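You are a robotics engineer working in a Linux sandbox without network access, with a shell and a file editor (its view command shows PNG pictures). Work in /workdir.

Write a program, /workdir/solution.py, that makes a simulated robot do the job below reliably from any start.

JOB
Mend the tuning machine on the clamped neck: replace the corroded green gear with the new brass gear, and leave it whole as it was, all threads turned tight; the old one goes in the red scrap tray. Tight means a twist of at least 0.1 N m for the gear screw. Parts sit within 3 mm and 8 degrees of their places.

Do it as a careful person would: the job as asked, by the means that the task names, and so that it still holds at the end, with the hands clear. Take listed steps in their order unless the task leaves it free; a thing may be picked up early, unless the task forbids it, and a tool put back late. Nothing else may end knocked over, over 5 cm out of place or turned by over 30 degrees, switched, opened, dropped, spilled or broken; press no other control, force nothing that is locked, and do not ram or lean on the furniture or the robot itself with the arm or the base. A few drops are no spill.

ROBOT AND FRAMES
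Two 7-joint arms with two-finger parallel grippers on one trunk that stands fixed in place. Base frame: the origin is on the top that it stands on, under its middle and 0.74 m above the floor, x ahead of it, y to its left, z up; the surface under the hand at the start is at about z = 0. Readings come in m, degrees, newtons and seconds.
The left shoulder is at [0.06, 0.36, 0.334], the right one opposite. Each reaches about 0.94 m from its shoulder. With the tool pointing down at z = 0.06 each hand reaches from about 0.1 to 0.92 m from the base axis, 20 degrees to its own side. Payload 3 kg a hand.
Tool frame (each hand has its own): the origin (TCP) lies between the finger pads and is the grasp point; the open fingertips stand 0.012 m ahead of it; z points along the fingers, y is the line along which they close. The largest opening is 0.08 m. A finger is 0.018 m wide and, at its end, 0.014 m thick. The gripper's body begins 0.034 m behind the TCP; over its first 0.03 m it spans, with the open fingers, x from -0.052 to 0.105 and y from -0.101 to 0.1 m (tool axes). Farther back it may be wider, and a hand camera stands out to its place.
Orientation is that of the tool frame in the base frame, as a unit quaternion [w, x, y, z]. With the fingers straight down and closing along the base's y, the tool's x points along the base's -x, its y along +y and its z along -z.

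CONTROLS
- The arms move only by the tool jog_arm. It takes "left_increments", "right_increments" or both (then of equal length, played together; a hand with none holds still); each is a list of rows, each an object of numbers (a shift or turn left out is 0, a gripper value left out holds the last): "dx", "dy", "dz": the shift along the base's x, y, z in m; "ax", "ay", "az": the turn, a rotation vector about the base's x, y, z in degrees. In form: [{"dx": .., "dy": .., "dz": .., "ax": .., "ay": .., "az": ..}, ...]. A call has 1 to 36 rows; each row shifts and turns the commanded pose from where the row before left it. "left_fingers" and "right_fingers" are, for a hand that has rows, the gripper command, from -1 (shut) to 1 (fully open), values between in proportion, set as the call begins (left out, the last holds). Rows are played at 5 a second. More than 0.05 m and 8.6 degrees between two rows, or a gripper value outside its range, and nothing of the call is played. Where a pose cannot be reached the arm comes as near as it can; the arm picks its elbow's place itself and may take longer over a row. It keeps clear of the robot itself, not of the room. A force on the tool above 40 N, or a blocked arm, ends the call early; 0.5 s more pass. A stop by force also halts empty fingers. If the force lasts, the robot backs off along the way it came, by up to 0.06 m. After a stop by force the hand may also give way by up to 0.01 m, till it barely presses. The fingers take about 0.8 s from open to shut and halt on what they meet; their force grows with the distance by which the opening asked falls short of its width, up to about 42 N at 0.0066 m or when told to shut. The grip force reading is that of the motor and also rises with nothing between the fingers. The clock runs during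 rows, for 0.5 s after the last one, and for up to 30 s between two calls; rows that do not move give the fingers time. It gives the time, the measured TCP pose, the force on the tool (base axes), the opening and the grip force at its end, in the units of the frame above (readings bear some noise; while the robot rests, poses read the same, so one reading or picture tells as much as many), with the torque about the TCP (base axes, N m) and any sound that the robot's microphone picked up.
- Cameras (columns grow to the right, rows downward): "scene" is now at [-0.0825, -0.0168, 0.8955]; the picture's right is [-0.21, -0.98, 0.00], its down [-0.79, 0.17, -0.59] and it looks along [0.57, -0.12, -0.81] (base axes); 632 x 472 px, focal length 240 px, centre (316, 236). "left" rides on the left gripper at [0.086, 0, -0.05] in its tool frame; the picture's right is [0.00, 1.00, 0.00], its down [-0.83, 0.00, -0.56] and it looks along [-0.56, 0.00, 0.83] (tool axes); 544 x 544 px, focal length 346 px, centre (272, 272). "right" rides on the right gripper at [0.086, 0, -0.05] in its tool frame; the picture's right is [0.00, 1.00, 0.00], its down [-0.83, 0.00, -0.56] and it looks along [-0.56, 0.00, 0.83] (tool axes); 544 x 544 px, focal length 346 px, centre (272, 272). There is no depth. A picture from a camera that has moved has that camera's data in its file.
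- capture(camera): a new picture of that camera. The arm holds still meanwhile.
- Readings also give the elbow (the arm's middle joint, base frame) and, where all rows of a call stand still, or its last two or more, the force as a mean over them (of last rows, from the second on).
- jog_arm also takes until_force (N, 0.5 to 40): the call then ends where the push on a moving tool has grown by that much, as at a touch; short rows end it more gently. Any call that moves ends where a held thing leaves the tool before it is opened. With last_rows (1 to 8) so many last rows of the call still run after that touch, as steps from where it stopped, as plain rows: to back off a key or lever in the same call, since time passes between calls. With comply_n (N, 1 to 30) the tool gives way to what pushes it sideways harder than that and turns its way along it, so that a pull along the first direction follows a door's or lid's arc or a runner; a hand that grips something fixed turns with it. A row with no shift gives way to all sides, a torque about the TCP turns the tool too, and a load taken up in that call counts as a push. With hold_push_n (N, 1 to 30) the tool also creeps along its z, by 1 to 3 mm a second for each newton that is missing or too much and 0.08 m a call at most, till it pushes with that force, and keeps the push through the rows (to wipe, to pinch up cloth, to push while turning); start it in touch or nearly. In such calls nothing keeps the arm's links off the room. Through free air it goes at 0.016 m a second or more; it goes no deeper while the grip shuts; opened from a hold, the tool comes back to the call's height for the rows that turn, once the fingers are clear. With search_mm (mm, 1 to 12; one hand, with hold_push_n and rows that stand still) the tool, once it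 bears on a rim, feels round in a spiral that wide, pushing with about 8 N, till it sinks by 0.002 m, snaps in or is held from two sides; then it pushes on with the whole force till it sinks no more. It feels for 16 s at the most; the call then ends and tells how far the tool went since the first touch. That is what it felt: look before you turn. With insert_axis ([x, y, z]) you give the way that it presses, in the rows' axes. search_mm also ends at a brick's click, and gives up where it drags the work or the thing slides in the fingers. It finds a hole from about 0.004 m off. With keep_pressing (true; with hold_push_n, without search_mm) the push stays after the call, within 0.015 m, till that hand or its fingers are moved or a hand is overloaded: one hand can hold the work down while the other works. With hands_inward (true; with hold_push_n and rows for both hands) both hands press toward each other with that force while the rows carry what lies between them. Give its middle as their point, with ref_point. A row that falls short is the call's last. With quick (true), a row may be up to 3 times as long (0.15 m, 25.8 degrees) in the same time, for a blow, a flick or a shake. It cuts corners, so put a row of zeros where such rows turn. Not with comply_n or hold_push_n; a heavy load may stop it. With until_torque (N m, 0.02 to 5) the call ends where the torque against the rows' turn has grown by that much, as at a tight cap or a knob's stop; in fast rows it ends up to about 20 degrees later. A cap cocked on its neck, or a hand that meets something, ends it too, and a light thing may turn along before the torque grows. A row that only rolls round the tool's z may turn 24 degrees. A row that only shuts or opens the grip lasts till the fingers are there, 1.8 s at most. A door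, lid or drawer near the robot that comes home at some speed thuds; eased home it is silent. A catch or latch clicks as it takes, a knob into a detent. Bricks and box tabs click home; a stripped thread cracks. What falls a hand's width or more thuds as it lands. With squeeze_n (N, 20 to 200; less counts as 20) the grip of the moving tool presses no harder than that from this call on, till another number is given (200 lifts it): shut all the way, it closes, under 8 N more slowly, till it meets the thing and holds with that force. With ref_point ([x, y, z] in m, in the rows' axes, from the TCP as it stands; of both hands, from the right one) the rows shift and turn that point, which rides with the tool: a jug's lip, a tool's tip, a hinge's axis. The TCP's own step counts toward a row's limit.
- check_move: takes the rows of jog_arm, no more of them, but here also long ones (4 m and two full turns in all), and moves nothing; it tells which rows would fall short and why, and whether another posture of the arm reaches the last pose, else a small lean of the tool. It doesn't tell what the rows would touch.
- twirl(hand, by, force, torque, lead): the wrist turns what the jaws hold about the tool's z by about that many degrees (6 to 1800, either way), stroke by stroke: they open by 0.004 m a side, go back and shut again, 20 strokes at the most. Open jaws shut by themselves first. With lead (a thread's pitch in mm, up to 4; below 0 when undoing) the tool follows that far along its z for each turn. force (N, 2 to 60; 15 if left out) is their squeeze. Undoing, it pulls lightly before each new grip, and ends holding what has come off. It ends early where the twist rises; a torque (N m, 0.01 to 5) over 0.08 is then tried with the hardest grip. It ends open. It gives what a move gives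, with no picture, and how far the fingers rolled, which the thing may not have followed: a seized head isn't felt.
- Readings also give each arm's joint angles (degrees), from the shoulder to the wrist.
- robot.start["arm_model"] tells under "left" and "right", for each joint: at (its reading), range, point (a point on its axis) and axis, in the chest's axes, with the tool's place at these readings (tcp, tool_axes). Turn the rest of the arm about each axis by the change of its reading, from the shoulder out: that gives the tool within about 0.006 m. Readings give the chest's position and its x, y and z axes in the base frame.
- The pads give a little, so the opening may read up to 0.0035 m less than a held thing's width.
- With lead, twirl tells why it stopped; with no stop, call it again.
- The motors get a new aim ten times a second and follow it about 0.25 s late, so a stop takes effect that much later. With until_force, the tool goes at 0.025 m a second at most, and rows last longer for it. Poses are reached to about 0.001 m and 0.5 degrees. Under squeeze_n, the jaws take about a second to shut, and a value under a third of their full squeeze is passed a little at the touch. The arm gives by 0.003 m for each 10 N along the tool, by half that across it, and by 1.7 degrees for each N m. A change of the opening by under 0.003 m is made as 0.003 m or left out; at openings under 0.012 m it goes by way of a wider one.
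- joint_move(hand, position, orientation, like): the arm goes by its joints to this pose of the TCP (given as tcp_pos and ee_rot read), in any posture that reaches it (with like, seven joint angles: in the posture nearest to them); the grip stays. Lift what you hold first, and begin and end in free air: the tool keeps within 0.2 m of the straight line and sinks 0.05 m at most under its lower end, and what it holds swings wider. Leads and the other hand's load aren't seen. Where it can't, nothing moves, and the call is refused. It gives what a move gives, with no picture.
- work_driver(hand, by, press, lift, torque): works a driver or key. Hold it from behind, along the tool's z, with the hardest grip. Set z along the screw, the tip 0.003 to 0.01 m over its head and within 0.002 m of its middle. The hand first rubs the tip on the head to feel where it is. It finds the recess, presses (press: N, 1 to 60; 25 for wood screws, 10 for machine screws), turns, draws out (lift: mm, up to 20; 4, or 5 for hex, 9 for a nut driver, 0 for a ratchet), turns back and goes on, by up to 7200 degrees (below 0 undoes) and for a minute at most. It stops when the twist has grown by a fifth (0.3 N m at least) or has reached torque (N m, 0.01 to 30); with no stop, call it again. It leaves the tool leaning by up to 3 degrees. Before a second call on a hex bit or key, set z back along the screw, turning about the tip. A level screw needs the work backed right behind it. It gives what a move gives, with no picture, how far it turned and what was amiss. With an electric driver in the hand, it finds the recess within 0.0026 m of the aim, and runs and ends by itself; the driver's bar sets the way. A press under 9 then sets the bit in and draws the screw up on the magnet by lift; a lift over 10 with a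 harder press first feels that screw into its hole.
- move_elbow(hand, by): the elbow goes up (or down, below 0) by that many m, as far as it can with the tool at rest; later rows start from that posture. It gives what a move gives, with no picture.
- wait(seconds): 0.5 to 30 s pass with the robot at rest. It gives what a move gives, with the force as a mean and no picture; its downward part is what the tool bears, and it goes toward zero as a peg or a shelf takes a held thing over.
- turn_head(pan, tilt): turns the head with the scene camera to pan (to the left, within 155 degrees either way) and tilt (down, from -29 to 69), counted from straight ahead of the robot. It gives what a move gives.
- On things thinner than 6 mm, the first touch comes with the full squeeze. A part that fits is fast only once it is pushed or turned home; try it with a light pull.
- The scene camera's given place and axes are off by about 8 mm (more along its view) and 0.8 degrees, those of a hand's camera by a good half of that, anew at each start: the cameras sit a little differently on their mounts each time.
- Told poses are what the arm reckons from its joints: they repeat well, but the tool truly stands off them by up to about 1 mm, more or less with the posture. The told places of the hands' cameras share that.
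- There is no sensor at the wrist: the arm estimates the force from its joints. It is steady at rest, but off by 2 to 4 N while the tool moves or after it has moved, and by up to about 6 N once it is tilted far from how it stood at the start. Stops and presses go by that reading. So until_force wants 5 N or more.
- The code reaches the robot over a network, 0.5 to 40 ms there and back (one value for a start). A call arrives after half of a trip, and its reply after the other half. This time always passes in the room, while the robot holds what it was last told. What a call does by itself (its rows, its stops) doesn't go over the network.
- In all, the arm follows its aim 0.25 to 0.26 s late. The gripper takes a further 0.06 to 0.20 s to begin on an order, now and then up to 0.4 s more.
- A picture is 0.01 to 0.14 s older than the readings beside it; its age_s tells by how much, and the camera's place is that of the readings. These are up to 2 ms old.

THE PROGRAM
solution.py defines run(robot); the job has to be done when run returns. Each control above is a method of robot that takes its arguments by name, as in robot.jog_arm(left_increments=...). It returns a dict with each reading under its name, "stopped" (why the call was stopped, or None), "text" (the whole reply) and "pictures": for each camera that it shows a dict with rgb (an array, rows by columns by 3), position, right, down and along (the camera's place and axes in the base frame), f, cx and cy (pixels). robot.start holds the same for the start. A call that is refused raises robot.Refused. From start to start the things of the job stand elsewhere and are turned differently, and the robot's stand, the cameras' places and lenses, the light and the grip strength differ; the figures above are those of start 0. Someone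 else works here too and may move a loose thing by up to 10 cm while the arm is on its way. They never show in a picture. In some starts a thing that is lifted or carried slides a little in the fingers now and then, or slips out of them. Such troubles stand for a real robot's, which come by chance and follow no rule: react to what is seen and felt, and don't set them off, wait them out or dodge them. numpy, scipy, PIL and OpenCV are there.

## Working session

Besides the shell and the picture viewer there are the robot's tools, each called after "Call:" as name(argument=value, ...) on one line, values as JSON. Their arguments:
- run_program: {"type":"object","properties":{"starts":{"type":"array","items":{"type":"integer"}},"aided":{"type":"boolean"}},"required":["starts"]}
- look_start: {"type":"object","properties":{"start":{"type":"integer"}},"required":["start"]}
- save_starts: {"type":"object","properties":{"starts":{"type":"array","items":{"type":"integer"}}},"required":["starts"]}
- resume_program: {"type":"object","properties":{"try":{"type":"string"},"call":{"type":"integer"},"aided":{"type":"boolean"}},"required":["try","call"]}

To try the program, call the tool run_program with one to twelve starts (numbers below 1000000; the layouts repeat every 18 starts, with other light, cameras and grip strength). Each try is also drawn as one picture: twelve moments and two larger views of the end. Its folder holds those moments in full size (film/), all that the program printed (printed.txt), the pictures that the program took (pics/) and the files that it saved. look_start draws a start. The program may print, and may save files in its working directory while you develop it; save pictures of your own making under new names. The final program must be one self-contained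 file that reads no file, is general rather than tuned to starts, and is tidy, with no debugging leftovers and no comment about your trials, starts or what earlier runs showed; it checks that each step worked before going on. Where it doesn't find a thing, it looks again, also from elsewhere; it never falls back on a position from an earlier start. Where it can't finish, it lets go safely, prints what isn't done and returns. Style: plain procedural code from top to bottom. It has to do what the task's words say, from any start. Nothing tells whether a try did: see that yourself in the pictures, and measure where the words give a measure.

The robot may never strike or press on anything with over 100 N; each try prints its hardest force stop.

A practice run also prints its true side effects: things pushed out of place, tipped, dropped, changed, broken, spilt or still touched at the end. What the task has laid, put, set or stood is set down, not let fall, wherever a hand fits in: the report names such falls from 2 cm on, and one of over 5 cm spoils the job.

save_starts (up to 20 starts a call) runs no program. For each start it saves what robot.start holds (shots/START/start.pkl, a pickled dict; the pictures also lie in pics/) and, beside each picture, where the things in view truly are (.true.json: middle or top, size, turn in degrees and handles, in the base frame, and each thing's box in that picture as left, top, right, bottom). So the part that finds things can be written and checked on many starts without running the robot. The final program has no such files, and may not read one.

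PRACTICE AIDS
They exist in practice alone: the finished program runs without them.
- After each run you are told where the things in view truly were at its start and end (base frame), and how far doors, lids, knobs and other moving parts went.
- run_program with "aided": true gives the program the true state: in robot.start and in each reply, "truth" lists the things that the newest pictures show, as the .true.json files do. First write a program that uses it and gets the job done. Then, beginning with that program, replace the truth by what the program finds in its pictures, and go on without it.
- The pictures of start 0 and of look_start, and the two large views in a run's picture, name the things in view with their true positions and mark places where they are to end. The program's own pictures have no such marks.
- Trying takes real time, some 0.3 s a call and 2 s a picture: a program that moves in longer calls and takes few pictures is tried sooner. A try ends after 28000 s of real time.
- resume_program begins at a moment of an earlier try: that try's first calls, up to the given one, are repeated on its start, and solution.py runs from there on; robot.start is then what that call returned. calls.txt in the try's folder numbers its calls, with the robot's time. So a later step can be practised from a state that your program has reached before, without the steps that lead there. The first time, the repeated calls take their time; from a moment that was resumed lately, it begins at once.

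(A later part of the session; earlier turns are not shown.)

View /tmp/m_right_0.png

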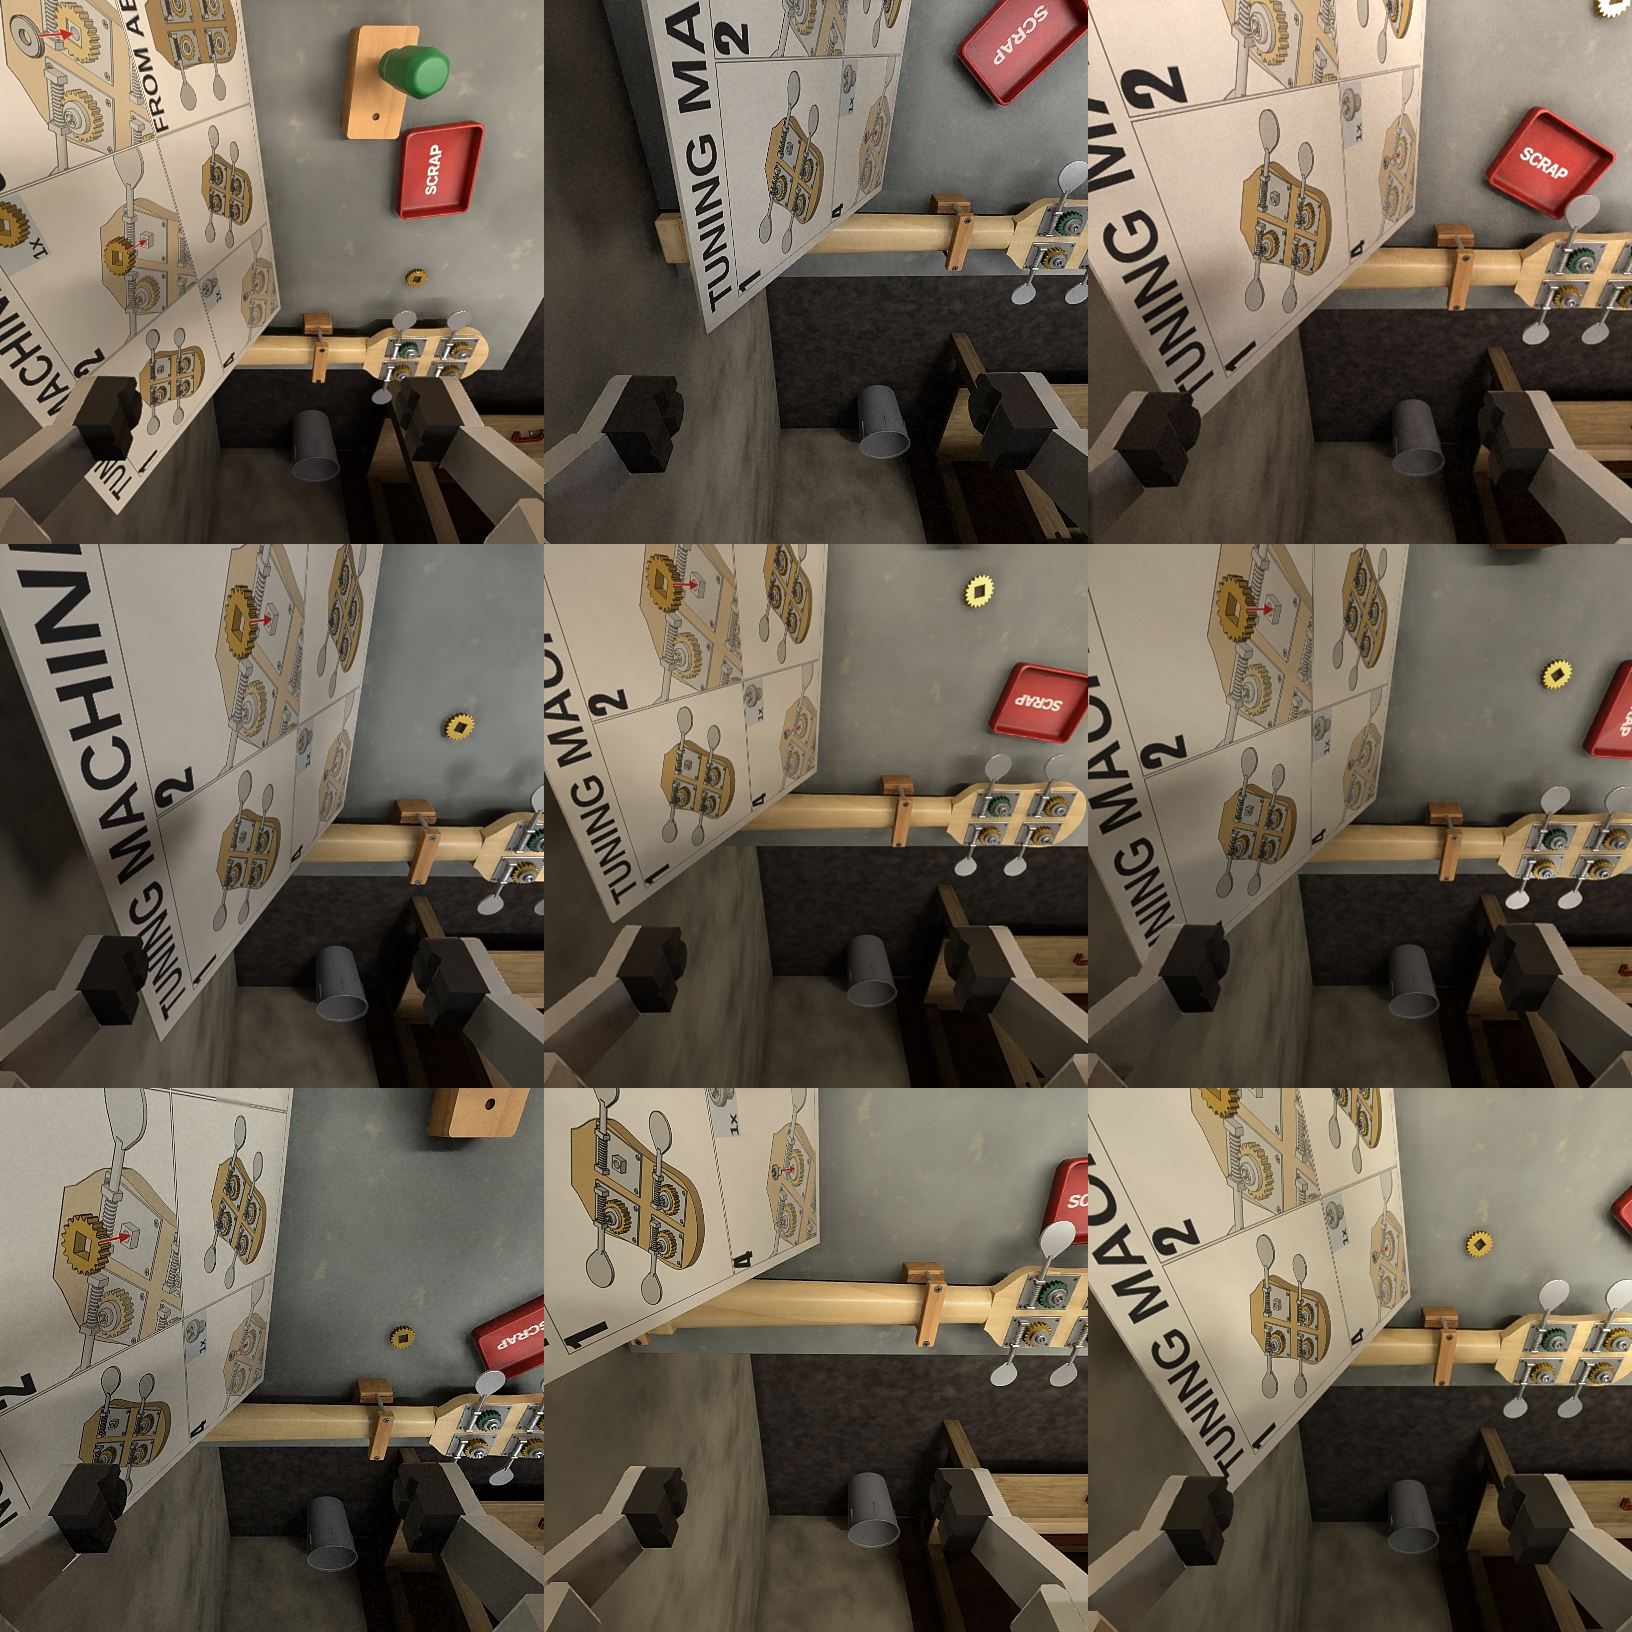

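View /tmp/m_scene_0.png

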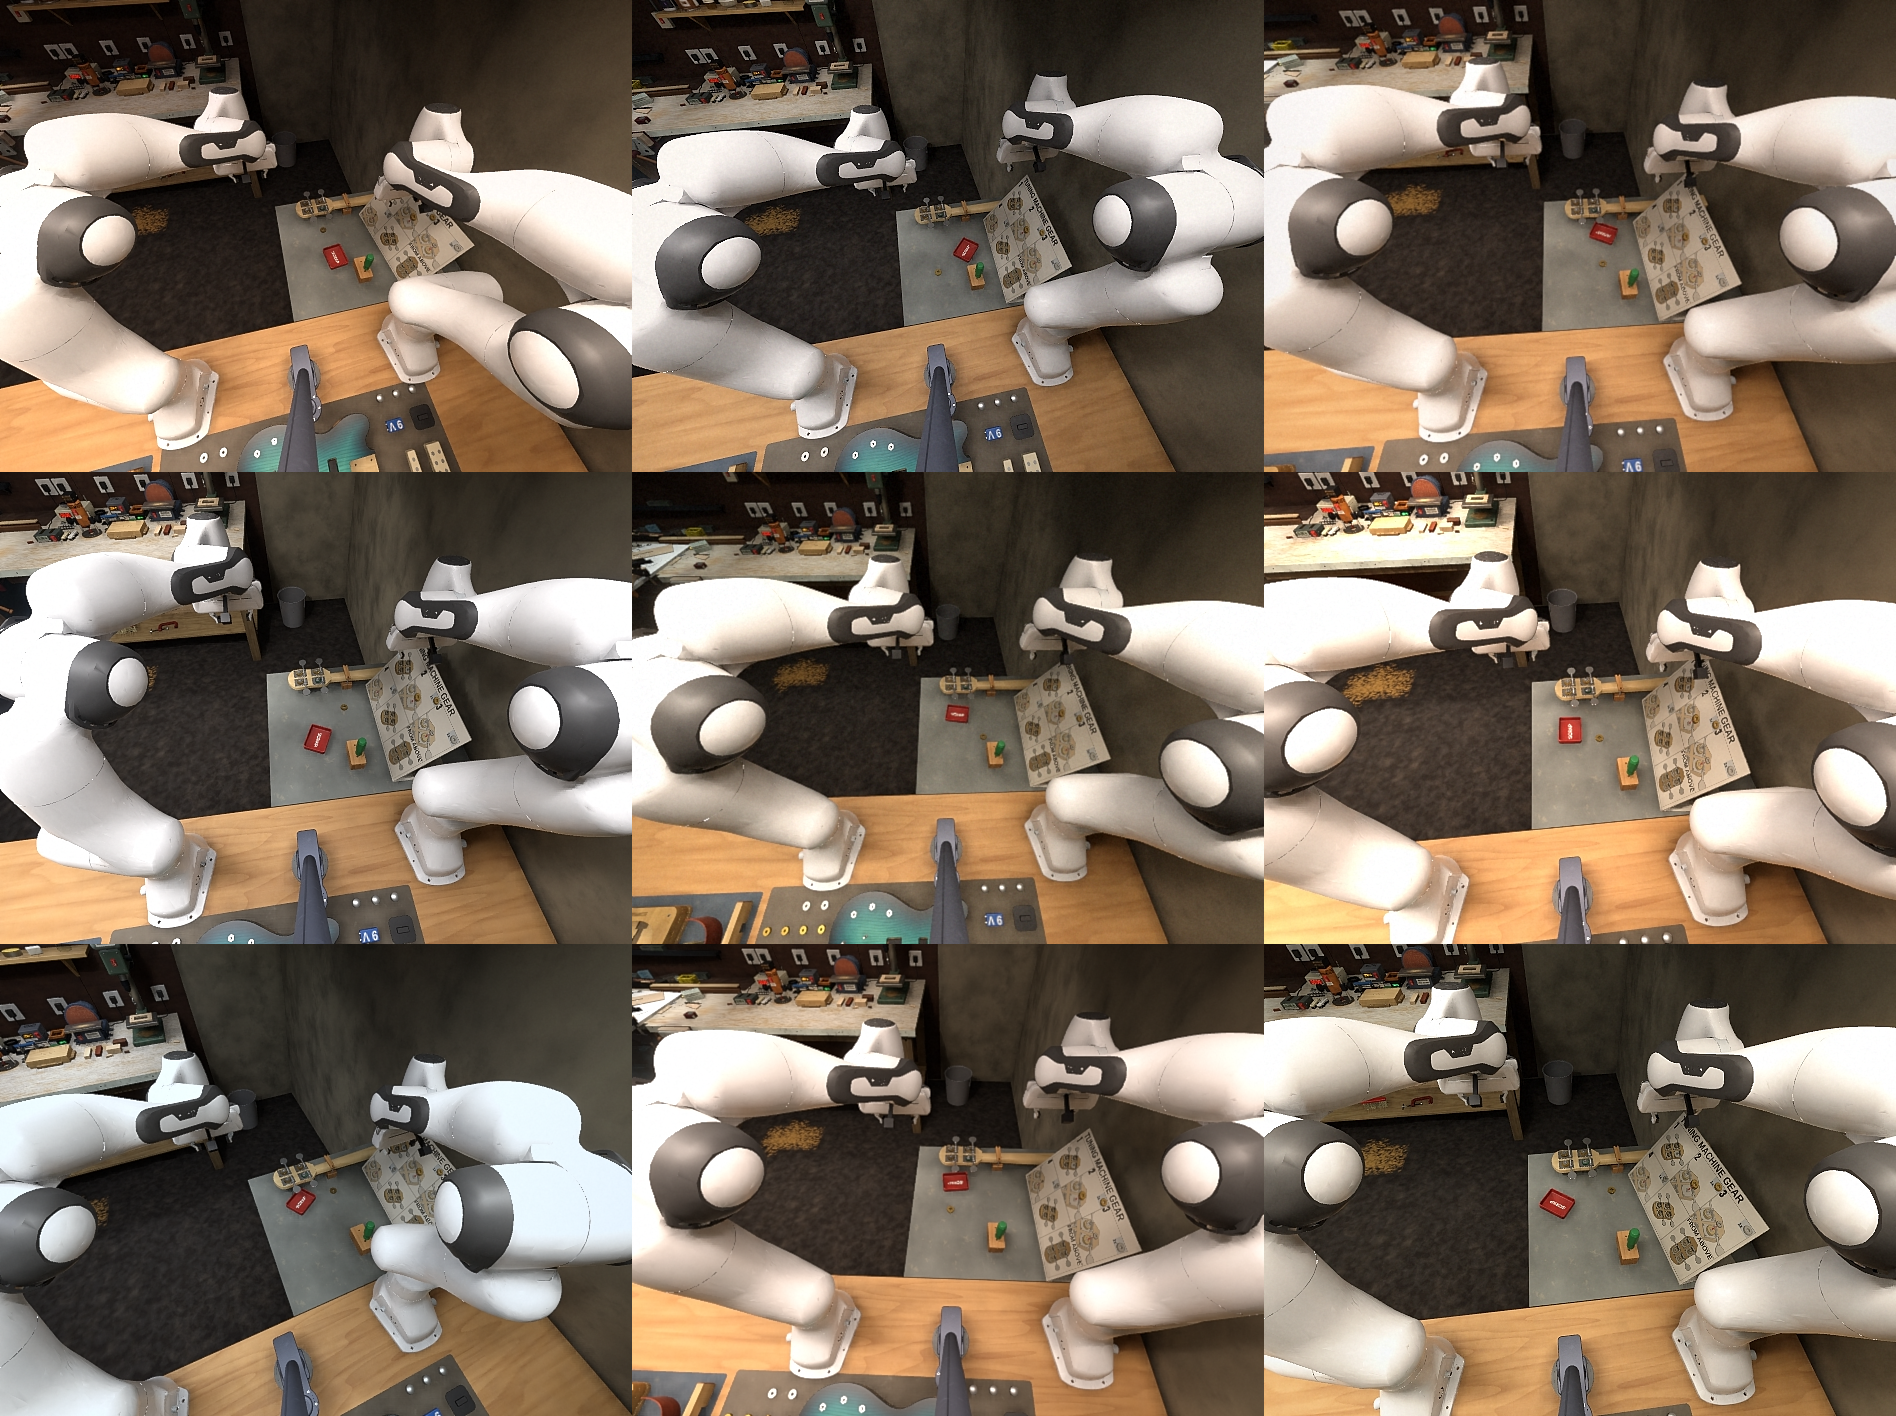

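```bash
mkdir -p /workdir/dev; cd /workdir; cat > dev/lib0.py <<'EOF'
import numpy as np, cv2, pickle
from scipy.spatial.transform import Rotation as Rot
np.set_printoptions(precision=4, suppress=True, linewidth=160)
S = {}
DOWN = np.diag([-1.0, 1.0, -1.0])
def Rz(d): return Rot.from_euler('z', d, degrees=True).as_matrix()
def Ry(d): return Rot.from_euler('y', d, degrees=True).as_matrix()
def Rx(d): return Rot.from_euler('x', d, degrees=True).as_matrix()
def note(r):
    S['r'] = r
    return r
def pose(h):
    r = S['r']; q = r[h + '_ee_rot']
    return np.array(r[h + '_tcp_pos']), Rot.from_quat([q[1], q[2], q[3], q[0]]).as_matrix()
def rows_to(p0, R0, p, R, step=0.04, turn=8.0):
    d = np.array(p) - p0; w = Rot.from_matrix(R @ R0.T).as_rotvec(degrees=True)
    n = int(max(1, np.ceil(np.linalg.norm(d) / step), np.ceil(np.linalg.norm(w) / turn)))
    return [dict(zip(('dx', 'dy', 'dz', 'ax', 'ay', 'az'), map(float, np.r_[d, w] / n)))] * n
def move(robot, h, p, R=None, step=0.04, turn=8.0, fingers=None, **kw):
    p0, R0 = pose(h)
    if R is None: R = R0
    rows = rows_to(p0, R0, p, R, step, turn)
    if fingers is not None: kw[h + '_fingers'] = fingers
    for i in range(0, len(rows), 36):
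        r = note(robot.jog_arm(**{h + '_increments': rows[i:i + 36]}, **kw))
        if r['stopped']: print('stopped', r['stopped']); break
    p1, R1 = pose(h)
    print(h, 'at', p1, 'err', p1 - p, 'rot err', Rot.from_matrix(R1 @ R.T).as_rotvec(degrees=True), 'F', r[h+'_force'], 'gap', r[h+'_finger_gap'], 't', r['clock'], list(r.get('pictures', {})))
    return r
CAM = np.array([0.086, 0, -0.05]); ALONG = np.array([-0.5632, 0, 0.8263])
def view_pose(target, dist, R):
    return np.array(target) - R @ (CAM + ALONG * dist)
def truth(name):
    for t in S['r'].get('truth', []):
        if t['name'] == name: return t
def snap(robot, h, tag=None):
    r = robot.capture(camera=h)
    pic = r['pictures'][h]
    if tag:
        pickle.dump(dict(pic=pic, pose=pose(h) if h != 'scene' else None, truth=r.get('truth')), open(tag + '.pkl', 'wb'))
    return pic
EOF
cat > dev/e1.py <<'EOF'
def run(robot):
    note(robot.start)
    print(robot.start['truth'])
    G = np.array([0.629, -0.105, 0.07])
    r = move(robot, 'left', [0.45, 0.35, 0.35], DOWN)
    print(r['text']); print(r.keys())
    move(robot, 'right', [0.45, -0.12, 0.37], DOWN)
    r = robot.capture(camera='right'); print(r['text'], r.keys())
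    # leaflet
    R = Rz(-90) @ DOWN
    move(robot, 'right', [0.396, -0.22, 0.33], R); snap(robot, 'right', 'leaf0')
    R2 = Rx(-20) @ R
    move(robot, 'right', [0.47, -0.26, 0.26], R2); snap(robot, 'right', 'leaf1')
    move(robot, 'right', [0.38, -0.26, 0.26], R2); snap(robot, 'right', 'leaf2')
    move(robot, 'right', [0.45, -0.12, 0.3], DOWN)
    move(robot, 'right', [0.629, -0.105, 0.16], DOWN); snap(robot, 'right', 'g0')
    move(robot, 'right', [0.629, -0.105, 0.105], DOWN); snap(robot, 'right', 'g1')
    move(robot, 'right', [0.629, -0.105, 0.16], DOWN)
    R3 = Ry(34.3) @ DOWN
    move(robot, 'right', view_pose(G, 0.15, R3), R3); snap(robot, 'right', 'g2')
    move(robot, 'right', view_pose(G, 0.12, R3), R3); snap(robot, 'right', 'g3')
    move(robot, 'right', [0.629, -0.105, 0.18], DOWN)
    move(robot, 'right', [0.629, -0.105, 0.105], Rz(90) @ DOWN); snap(robot, 'right', 'g4')
    move(robot, 'right', [0.629, -0.105, 0.25], DOWN)
    move(robot, 'right', [0.294, -0.196, 0.25], DOWN); snap(robot, 'right', 'd0')
    move(robot, 'right', [0.294, -0.196, 0.19], DOWN); snap(robot, 'right', 'd1')
    print(S['r']['text'])
EOF
cat dev/lib0.py dev/e1.py > solution.py
```

```text
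(no output)
```

Call:
run_program(starts=[1], aided=true)

```text
start 1: the program ran to its end; ended at 30 s after 27 calls; force stops 0; side effects: none; picture: runs/002_start1/film.png
truly, at the start (base frame, m): new brass gear middle [0.37, -0.052, 0.004], turned 5.0 degrees; thick gear washer middle [0.629, -0.105, 0.072], turned 180.0 degrees; gear screw middle [0.629, -0.105, 0.071], turned 180.0 degrees; corroded green gear middle [0.629, -0.105, 0.066], turned 180.0 degrees; tray top [0.453, -0.189, 0.004], turned -41.0 degrees; leaflet middle [0.396, -0.396, 0.133], turned 177.0 degrees; green cross screwdriver middle [0.294, -0.196, 0.082], turned 180.0 degrees; red scrap tray middle [0.453, -0.189, 0.011], turned -41.0 degrees
truly, at the end (base frame, m): new brass gear middle [0.37, -0.052, 0.004], turned 5.0 degrees; thick gear washer middle [0.629, -0.105, 0.072], turned 180.0 degrees; gear screw middle [0.629, -0.105, 0.071], turned 180.0 degrees; corroded green gear middle [0.629, -0.105, 0.066], turned 180.0 degrees; green cross screwdriver middle [0.294, -0.196, 0.082], turned 180.0 degrees; leaflet middle [0.396, -0.396, 0.133], turned 177.0 degrees; red scrap tray middle [0.453, -0.189, 0.011], turned -41.0 degrees; silver dome knob middle [-0.103, -0.215, 0.01], turned 90.0 degrees; silver dome knob middle [-0.103, -0.163, 0.01], turned 90.0 degrees; silver dome knob middle [-0.103, -0.111, 0.01], turned 90.0 degrees
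[-0.1, -1.3, 1.6] gap 0.0799 t 8.7 []
right at [ 0.3793 -0.2603  0.2593] err [-0.0007 -0.0003 -0.0007] rot err [-0.0441 -0.1878 -0.1315] F [1.4, 0.9, 0.5] gap 0.0799 t 9.9 []
right at [ 0.4506 -0.1193  0.3003] err [0.0006 0.0007 0.0003] rot err [-0.1146 -0.1146  0.2292] F [0.1, 0.1, -0.6] gap 0.0799 t 12.9 []
right at [ 0.6286 -0.1053  0.1599] err [-0.0004 -0.0003 -0.0001] rot err [ 0.1146 -0.1146  0.1146] F [-1.6, -0.8, 1.1] gap 0.0799 t 14.8 []
right at [ 0.6289 -0.1049  0.1049] err [-0.0001  0.0001 -0.0001] rot err [ 0.      0.     -0.4584] F [-0.8, -0.5, 1.5] gap 0.0799 t 15.7 []
right at [ 0.6282 -0.1047  0.1605] err [-0.0008  0.0003  0.0005] rot err [0.     0.     0.1146] F [0.0, 0.6, -0.8] gap 0.0799 t 16.7 []
right at [ 0.6717 -0.106   0.1299] err [-0.0002 -0.001  -0.0003] rot err [ 0.2108 -0.0019  0.2946] F [-1.1, 0.1, -1.5] gap 0.0799 t 18.2 []
right at [ 0.6722 -0.1038  0.1005] err [0.0003 0.0012 0.0003] rot err [-0.3203  0.2508 -0.2609] F [-1.0, -0.9, -1.3] gap 0.0799 t 19.0 []
right at [ 0.6289 -0.1057  0.1794] err [-0.0001 -0.0007 -0.0006] rot err [ 0.1146 -0.3438  0.    ] F [-0.1, -0.4, -0.2] gap 0.0799 t 20.6 []
right at [ 0.6292 -0.1043  0.1053] err [0.0002 0.0007 0.0003] rot err [-0.4052  0.081   0.3242] F [-0.1, -0.7, 1.5] gap 0.0799 t 23.5 []
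right at [ 0.6293 -0.1057  0.2501] err [ 0.0003 -0.0007  0.0001] rot err [-0.1146 -0.2292 -0.573 ] F [0.8, 0.6, -0.7] gap 0.0799 t 26.5 []
right at [ 0.2943 -0.1959  0.25  ] err [0.0003 0.0001 0.    ] rot err [ 0.     -0.3438  0.1146] F [0.8, 0.6, 1.6] gap 0.0799 t 28.8 []
right at [ 0.2929 -0.1958  0.1904] err [-0.0011  0.0002  0.0004] rot err [-0.2292  0.3438  0.1146] F [-0.2, -1.5, 2.0] gap 0.0799 t 29.8 []
clock: 29.8
left_tcp_pos: [0.4497, 0.35, 0.3495]
left_ee_rot: [0.0, 0.0, 1.0, 0.0]
left_force: [1.1, -1.3, 1.7]
left_wrist_torque: [0.34, -0.06, 0.06]
left_finger_gap: 0.0799
left_grasp_force: 0.0
left_joint angles: [10.1, -28.9, -7.8, 144.7, -4.2, 64.1, 5.1]
left_elbow: [-0.0181, 0.385, 0.6499]
right_tcp_pos: [0.2929, -0.1958, 0.1904]
right_ee_rot: [-0.003, -0.001, 1.0, -0.002]
right_force: [-0.2, -1.5, 2.0]
right_wrist_torque: [0.12, 0.05, 0.01]
right_finger_gap: 0.0799
right_grasp_force: 0.1
right_joint angles: [13.0, -37.2, 29.3, 173.6, 25.6, 43.3, 17.5]
right_elbow: [-0.079, -0.3509, 0.6289]
right joints allow a turn about the tool's z of: [130.0, -230.0]
chest position: [-0.0, -0.0002, 0.3341]
chest axes: [[1.0, 0.0, 0.0], [0.0, 1.0, 0.0], [0.0, 0.0, 1.0]]
head pan, tilt: [-10.2, 54.5]
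```

```bash
cd /workdir; ls -R runs/002_start1; head -c 5000 runs/002_start1/printed.txt; cat runs/002_start1/calls.txt | head -8
```

```text
runs/002_start1:
calls.txt
d0.pkl
d1.pkl
film
film.png
g0.pkl
g1.pkl
g2.pkl
g3.pkl
g4.pkl
leaf0.pkl
leaf1.pkl
leaf2.pkl
pics
printed.txt
solution.py

runs/002_start1/film:
00_0s.png
01_8s.png
02_8s.png
03_13s.png
04_13s.png
05_18s.png
06_18s.png
07_24s.png
08_24s.png
09_29s.png
10_29s.png
11_30s.png

runs/002_start1/pics:
000_left.json
000_left.png
000_right.json
000_right.png
000_scene.json
000_scene.png
003_right.json
003_right.png
006_right.json
006_right.png
008_right.json
008_right.png
010_right.json
010_right.png
014_right.json
014_right.png
016_right.json
016_right.png
020_right.json
020_right.png
022_right.json
022_right.png
026_right.json
026_right.png
030_right.json
030_right.png
032_right.json
032_right.png
[{'name': 'new brass gear', 'centre': [0.37, -0.052, 0.004], 'size': [0.028, 0.028, 0.008], 'yaw': 5.0, 'tilt': 0, 'foot_top_z': [0.0, 0.008]}, {'name': 'thick gear washer', 'centre': [0.629, -0.105, 0.072], 'size': [0.018, 0.017, 0.004], 'yaw': 180.0, 'tilt': 0, 'foot_top_z': [0.07, 0.074]}, {'name': 'gear screw', 'centre': [0.629, -0.105, 0.071], 'size': [0.011, 0.011, 0.013], 'yaw': 180.0, 'tilt': 0, 'foot_top_z': [0.065, 0.078]}, {'name': 'corroded green gear', 'centre': [0.629, -0.105, 0.066], 'size': [0.028, 0.028, 0.008], 'yaw': 180.0, 'tilt': 0, 'foot_top_z': [0.062, 0.07]}, {'name': 'tray', 'top': [0.453, -0.189, 0.004], 'size': [0.094, 0.074], 'yaw': -41.0}, {'name': 'leaflet', 'centre': [0.396, -0.396, 0.133], 'size': [0.42, 0.193, 0.265], 'yaw': 177.0, 'tilt': 0, 'foot_top_z': [0.0, 0.265]}, {'name': 'green cross screwdriver', 'centre': [0.294, -0.196, 0.082], 'size': [0.029, 0.025, 0.155], 'yaw': 180.0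, 'tilt': 1, 'foot_top_z': [0.004, 0.159]}, {'name': 'red scrap tray', 'centre': [0.453, -0.189, 0.011], 'size': [0.1, 0.08, 0.022], 'yaw': -41.0, 'tilt': 0, 'foot_top_z': [0.0, 0.022]}]
left at [0.4497 0.3507 0.3497] err [-0.0003  0.0007 -0.0003] rot err [-0.1146  0.      0.    ] F [0.5, -3.3, 1.6] gap 0.0799 t 2.3 []
clock: 2.3
left_tcp_pos: [0.4497, 0.3507, 0.3497]
left_ee_rot: [0.0, 0.0, 1.0, -0.001]
left_force: [0.5, -3.3, 1.6]
left_wrist_torque: [0.56, -0.14, 0.04]
left_finger_gap: 0.0799
left_grasp_force: 0.0
left_joint angles: [10.1, -29.0, -7.9, 144.7, -4.2, 64.1, 4.9]
left_elbow: [-0.0189, 0.386, 0.6498]
right_tcp_pos: [0.5319, -0.3908, 0.371]
right_ee_rot: [-0.001, 0.0, 1.0, 0.0]
right_force: [-0.3, -0.1, 0.2]
right_wrist_torque: [0.05, 0.08, -0.07]
right_finger_gap: 0.0799
right_grasp_force: 0.1
right_joint angles: [-4.1, -14.4, 0.3, 128.7, 0.1, 65.8, -3.7]
right_elbow: [0.0611, -0.36, 0.6611]
left joints allow a turn about the tool's z of: [260.0, -170.0]
chest position: [-0.0, -0.0001, 0.3341]
chest axes: [[1.0, 0.0001, 0.0], [-0.0001, 1.0, 0.0], [0.0, 0.0, 1.0]]
head pan, tilt: [-10.2, 54.5]
dict_keys(['stopped', 'text', 'clock', 'left_tcp_pos', 'left_ee_rot', 'left_force', 'left_wrist_torque', 'left_finger_gap', 'left_grasp_force', 'left_joint angles', 'left_elbow', 'right_tcp_pos', 'right_ee_rot', 'right_force', 'right_wrist_torque', 'right_finger_gap', 'right_grasp_force', 'right_joint angles', 'right_elbow', "left joints allow a turn about the tool's z of", 'chest position', 'chest axes', 'head pan, tilt', 'truth', 'pictures'])
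right at [ 0.4503 -0.1191  0.3706] err [0.0003 0.0009 0.0006] rot err [-0.1146  0.      0.    ] F [0.0, -0.6, 0.5] gap 0.0799 t 4.6 []
taken dict_keys(['stopped', 'text', 'taken', 'truth', 'pictures'])
right at [ 0.396  -0.2208  0.33  ] err [ 0.     -0.0008  0.    ] rot err [ 0.     -0.3239 -0.081 ] F [-0.3, 1.2, 1.2] gap 0.0799 t 7.5 []
right at [ 0.4712 -0.2596  0.2603] err [0.0012 0.0004 0.0003] rot err [0.1296 0.3333 0.0235] F [-0.1, -1.3, 1.6] gap 0.0799 t 8.7 []
right at [ 0.3793 -0.2603  0.2593] err [-0.0007 -0.0003 -0.0007] rot err [-0.0441 -0.1878 -0.1315] F [1.4, 0.9, 0.5] gap 0.0799 t 9.9 []
right at [ 0.4506 -0.1193  0.3003] err [0.0006 0.0007 0.0003] rot err [-0.1146 -0.1146  0.2292] F [0.1, 0.1, -0.6] gap 0.0799 t 12.9 []
right at [ 0.6286 -0.1053  0.1599] err [-0.0004 -0.0003 -0.0001] rot err [ 0.1146 -0.1146  0.1146] F [-1.6, -0.8, 1.1] gap 0.0799 t 14.8 []
right at [ 0.6289 -0.1049  0.1049] err [-0.0001  0.0001 -0.0001] rot err [ 0.      0.     -0.4584] F [-0.8, -0.5, 1.5] gap 0.0799 t 15.7 []
right at [ 0.6282 -0.1047  0.1605] err [-0.0008  0.0003  0.0005] rot err [0.     0.     0.1146] F [0.0, 0.6, -0.8] gap 0.0799 t 16.7 []
right at [ 0.6717 -0.106   0.1299] err [-0.0002 -0.001  -0.0003] rot err [ 0.2108 -0.0019  0.2946] F [-1.1, 0.1, -1.5] gap 0.0799 t 18.2 []
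right at [ 0.6722 -0.1038  0.1005] err [0.0003 0.0012 0.0003] rot err [-0.3203  0.2508 -0.2609] F [-1.0, -0.9, -1.3] gap 0.0799 t 19.0 []
right at [ 0.6289 -0.1057  0.1794] err [-0.0001 -0.0007 -0.0006] rot err [ 0.1146 -0.3438  0.    ] F [-0.1, -0.4, -0.2] gap 0.0799 t 20.6 []
right at [ 0.6292 -0.1043  0.1053] err [0.0002 0.0007 0.0003] rot err [-0.4052  0.081   0.3242] F [-0.1, -0.7, 1.5] gap 0.0799 t 23.5 []
right at [ 0.6293 -0.1057  0.2501] err [ 0.0003 -0.0007  0.0001] rot err [-0.1146 -0.2292 -0.573 ] F [0.8, 0.6, -0.7] gap 0.0799 t 26.5 []
right at [ 0.2943 -0.1959  0.25  ] err [0.0003 0.0001 0.    ] rot err [ 0.     -0.3438  0.1146] F [0.8, 0.6, 1.6] gap 0.0799 t 28.8 []
right at [ 0.2929 -0.1958  0.1904] err [-0.0011  0.0002  0.0004] rot err [-0.2292  0.3438  0.1146] F [-0.2, -1.5, 2.0] gap 0.0799 t 29.8 []
clock: 29.8
left_tcp_pos: [0.4497, 0.35, 0.3495]
left_ee_rot: [0.0, 0.0, 1.0, 0.0]
left_force: [1.1, -1.3, 1.7]
left_wrist_torque: [0.34, -0.06, 0.06]
left_finger_gap: 0.0799
left_grasp_force: 0.0
left_joint angles: [10.1, -28.9, -7.8, 144.7, -4.2, 64.1, 5.1]
left_elbow: [-0.0181, 0.385, 0.6499]
right_tcp_pos: [0.2929, -0.1958, 0.1904]
right_ee_rot: [-0.003, -0.0011 2.3 s jog_arm
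2 4.6 s jog_arm
3 4.6 s capture
4 7.5 s jog_arm
5 7.6 s capture
6 8.7 s jog_arm
7 8.8 s capture
8 9.9 s jog_arm
```

```bash
cd /workdir; cat > dev/mos.py <<'EOF'
import sys, pickle, numpy as np, cv2
from PIL import Image
def load(f):
    if f.endswith('.pkl'): return pickle.load(open(f,'rb'))['pic']['rgb']
    return np.array(Image.open(f).convert('RGB'))
def mosaic(ims, cols, out):
    h=max(i.shape[0] for i in ims); w=max(i.shape[1] for i in ims)
    rows=(len(ims)+cols-1)//cols
    M=np.zeros((rows*h,cols*w,3),np.uint8)
    for k,i in enumerate(ims):
        M[(k//cols)*h:(k//cols)*h+i.shape[0],(k%cols)*w:(k%cols)*w+i.shape[1]]=i
    Image.fromarray(M).save(out)
if __name__=='__main__':
    mosaic([load(f) for f in sys.argv[3:]], int(sys.argv[2]), sys.argv[1])
EOF
cd runs/002_start1; python3 - <<'EOF'
import sys; sys.path.insert(0,'/workdir/dev')
from mos import *
mosaic([np.rot90(load(f'leaf{i}.pkl'),2) for i in range(3)],3,'/tmp/a.png')
mosaic([load(f'{n}.pkl') for n in 'g0 g1 g3 g4 d0 d1'.split()],3,'/tmp/b.png')
EOF
```

```text
(no output)
```

View /tmp/a.png

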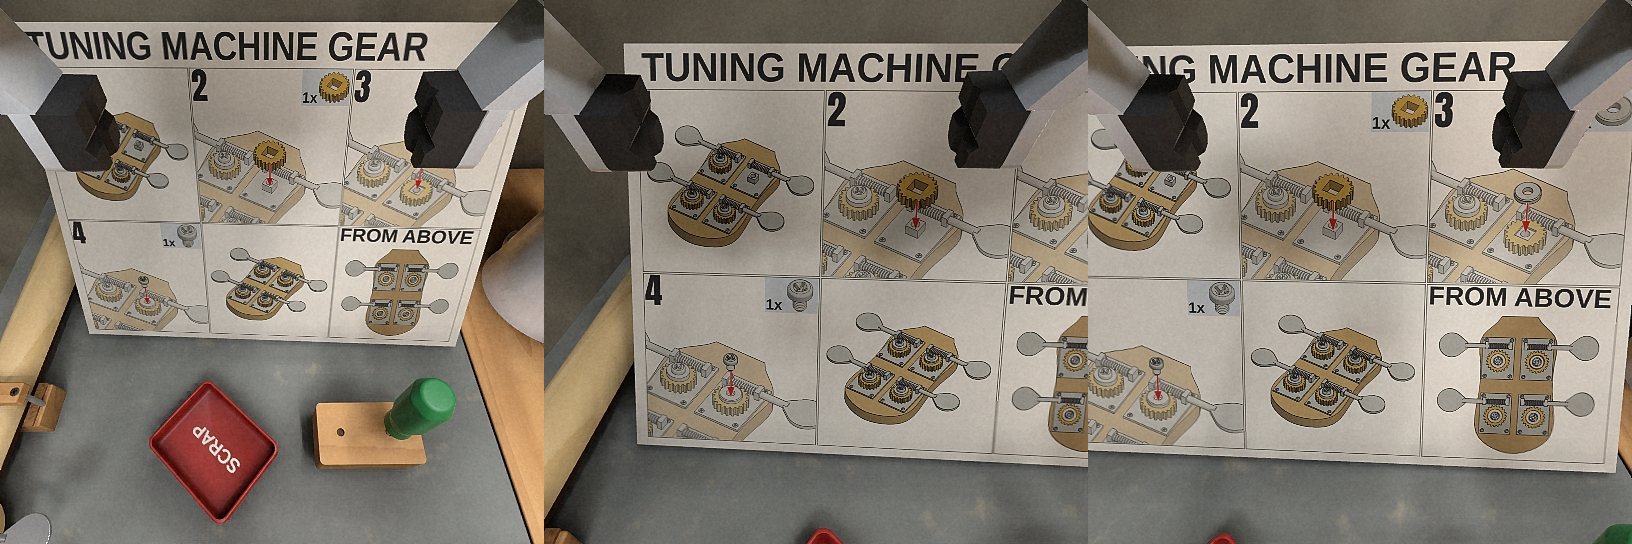

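View /tmp/b.png

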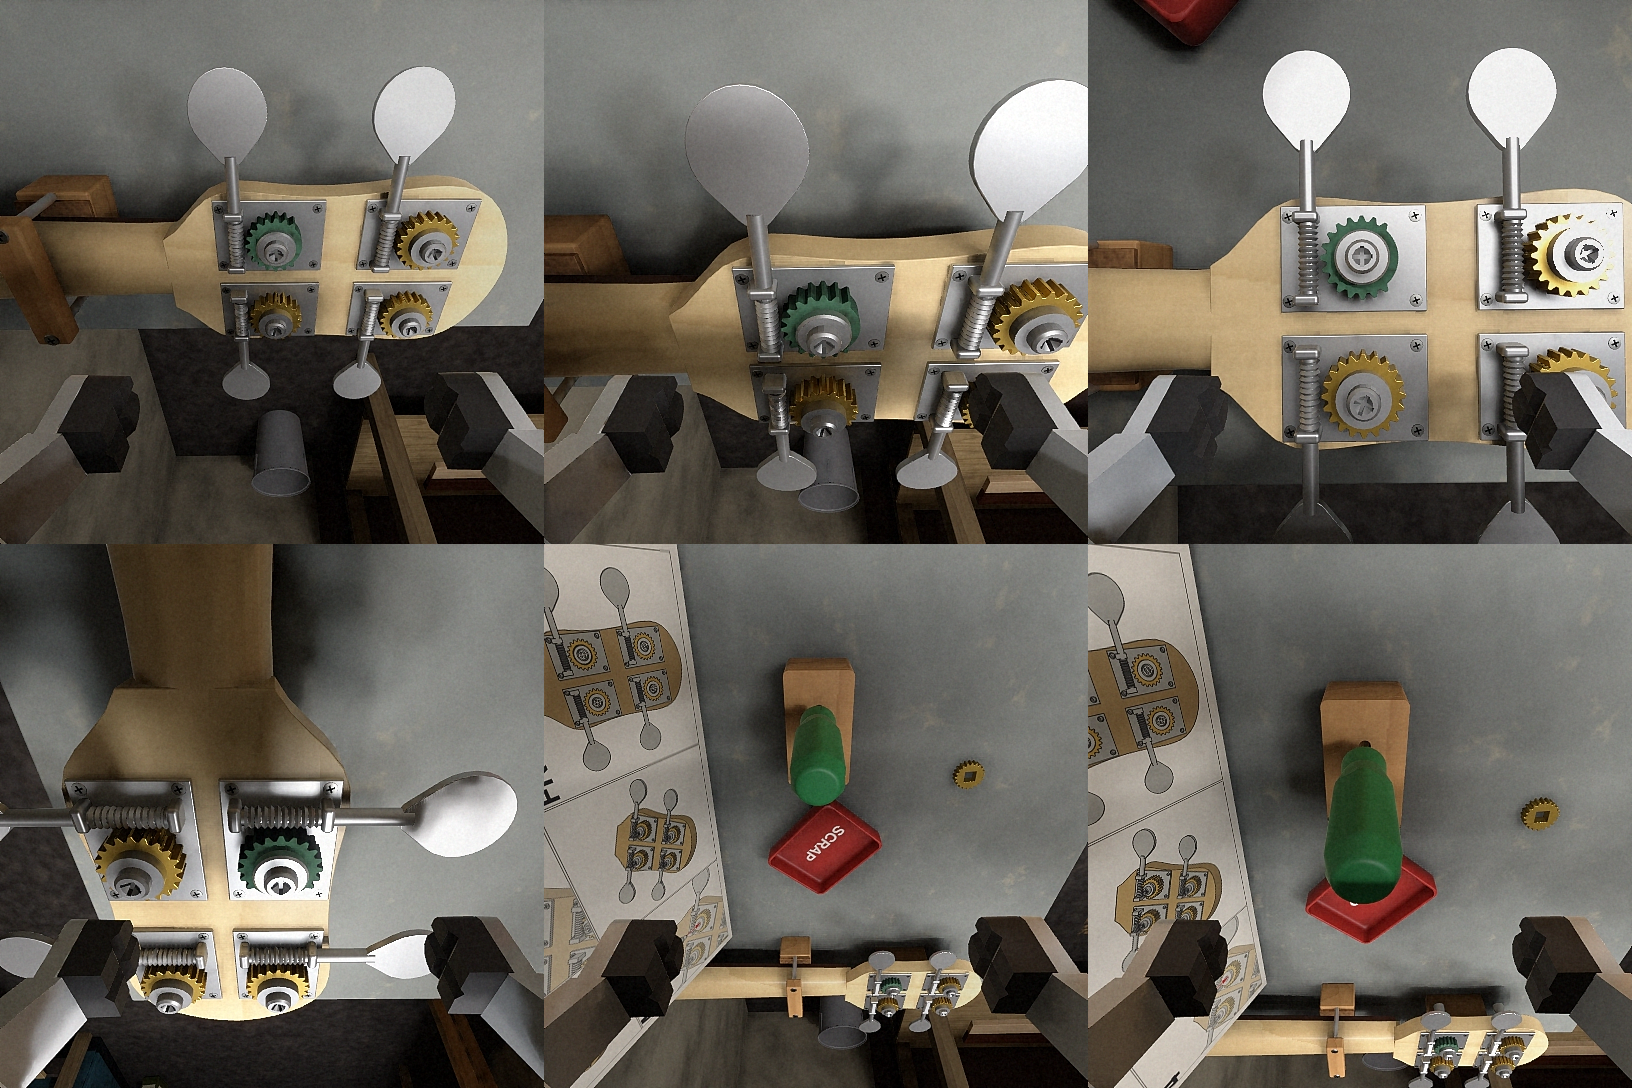

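```bash
cd /workdir/runs/002_start1; python3 - <<'EOF'
import sys; sys.path.insert(0,'/workdir/dev')
from mos import *
def z(f,x,y,r,s=500): return cv2.resize(load(f)[y-r:y+r,x-r:x+r],(s,s),interpolation=cv2.INTER_CUBIC)
mosaic([z('g3.pkl',272,257,70),z('g1.pkl',277,320,70),z('g4.pkl',281,320,70),np.rot90(z('leaf1.pkl',544-256,544-298,25),2),np.rot90(z('leaf1.pkl',544-372,544-210,50),2),z('d1.pkl',452,270,30)],3,'/tmp/a.png')
EOF
```

```text
(no output)
```

View /tmp/a.png

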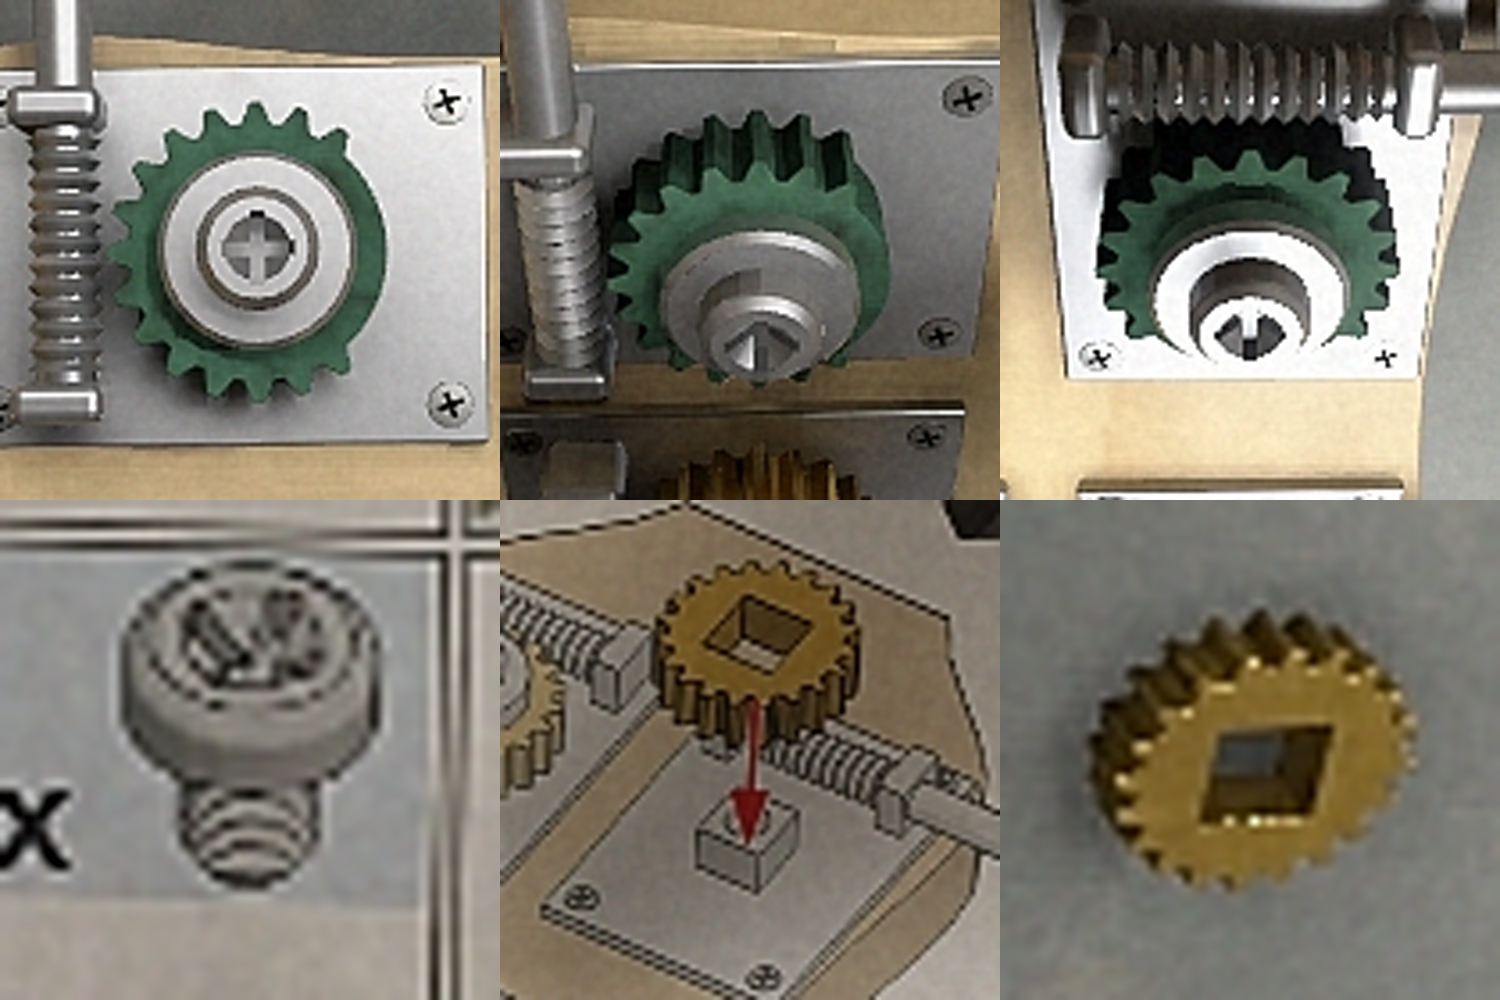

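```bash
cd /workdir; cat > dev/e2.py <<'EOF'
def short(r,h='right'):
    keep=[l for l in r['text'].split('\n') if not l.startswith(('left','chest','head','right_elbow',"right joints"))] if h=='right' else [l for l in r['text'].split('\n') if not l.startswith(('right','chest','head','left_elbow',"left joints"))]
    print(' | '.join(keep))
    for t in r.get('truth', []):
        if t['name'] in ('gear screw','green cross screwdriver'): print('    ', t['name'], t['centre'], t['yaw'], t['tilt'], t['foot_top_z'])
def run(robot):
    note(robot.start)
    G = np.array([0.629, -0.105, 0.07]); h='right'
    move(robot, 'left', [0.45, 0.35, 0.35], DOWN)
    move(robot, h, [0.45, -0.12, 0.37], DOWN)
    move(robot, h, [0.629, -0.105, 0.16], DOWN)
    for k in range(2):
        r=note(robot.jog_arm(right_increments=[{}])); print('zero', pose(h)[0], r['right_ee_rot'])
    for k in range(3):
        move(robot, h, [0.629, -0.105, 0.16], DOWN)
    for d in (0.0002,0.0002,0.0002,0.0002,-0.0002,-0.0002,-0.0002,-0.0002,0.0005,0.0005,-0.0005,-0.0005):
        r=note(robot.jog_arm(right_increments=[dict(dx=d,dy=d)])); print('d',d, pose(h)[0], r['right_ee_rot'], r['right_force'], r['right_wrist_torque'])
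    move(robot, h, [0.629, -0.105, 0.25], DOWN)
    move(robot, h, [0.294, -0.196, 0.25], DOWN)
    move(robot, h, [0.294, -0.196, 0.138], DOWN); snap(robot,h,'d0')
    move(robot, h, [0.294, -0.196, 0.138], DOWN)
    r=note(robot.jog_arm(right_increments=[{}]*2, right_fingers=-1)); short(r); snap(robot,h,'d1')
    move(robot, h, [0.294, -0.196, 0.26], DOWN, step=0.02); snap(robot,h,'d2')
    move(robot, h, [0.629, -0.105, 0.26], DOWN); snap(robot,h,'d3')
    short(note(robot.wait(seconds=0.5)))
    R = Ry(-56+0) @ DOWN
    RL = Rz(-90) @ Ry(-25) @ DOWN
    move(robot, 'left', view_pose(G+[0,0,0.02], 0.22, RL)+[0,0.1,0.05], RL)
    move(robot, 'left', view_pose(G+[0,0,0.02], 0.22, RL), RL); snap(robot,'left','l0')
    short(note(robot.wait(seconds=0.5)))
EOF
cat dev/lib0.py dev/e2.py > solution.py
```

```text
(no output)
```

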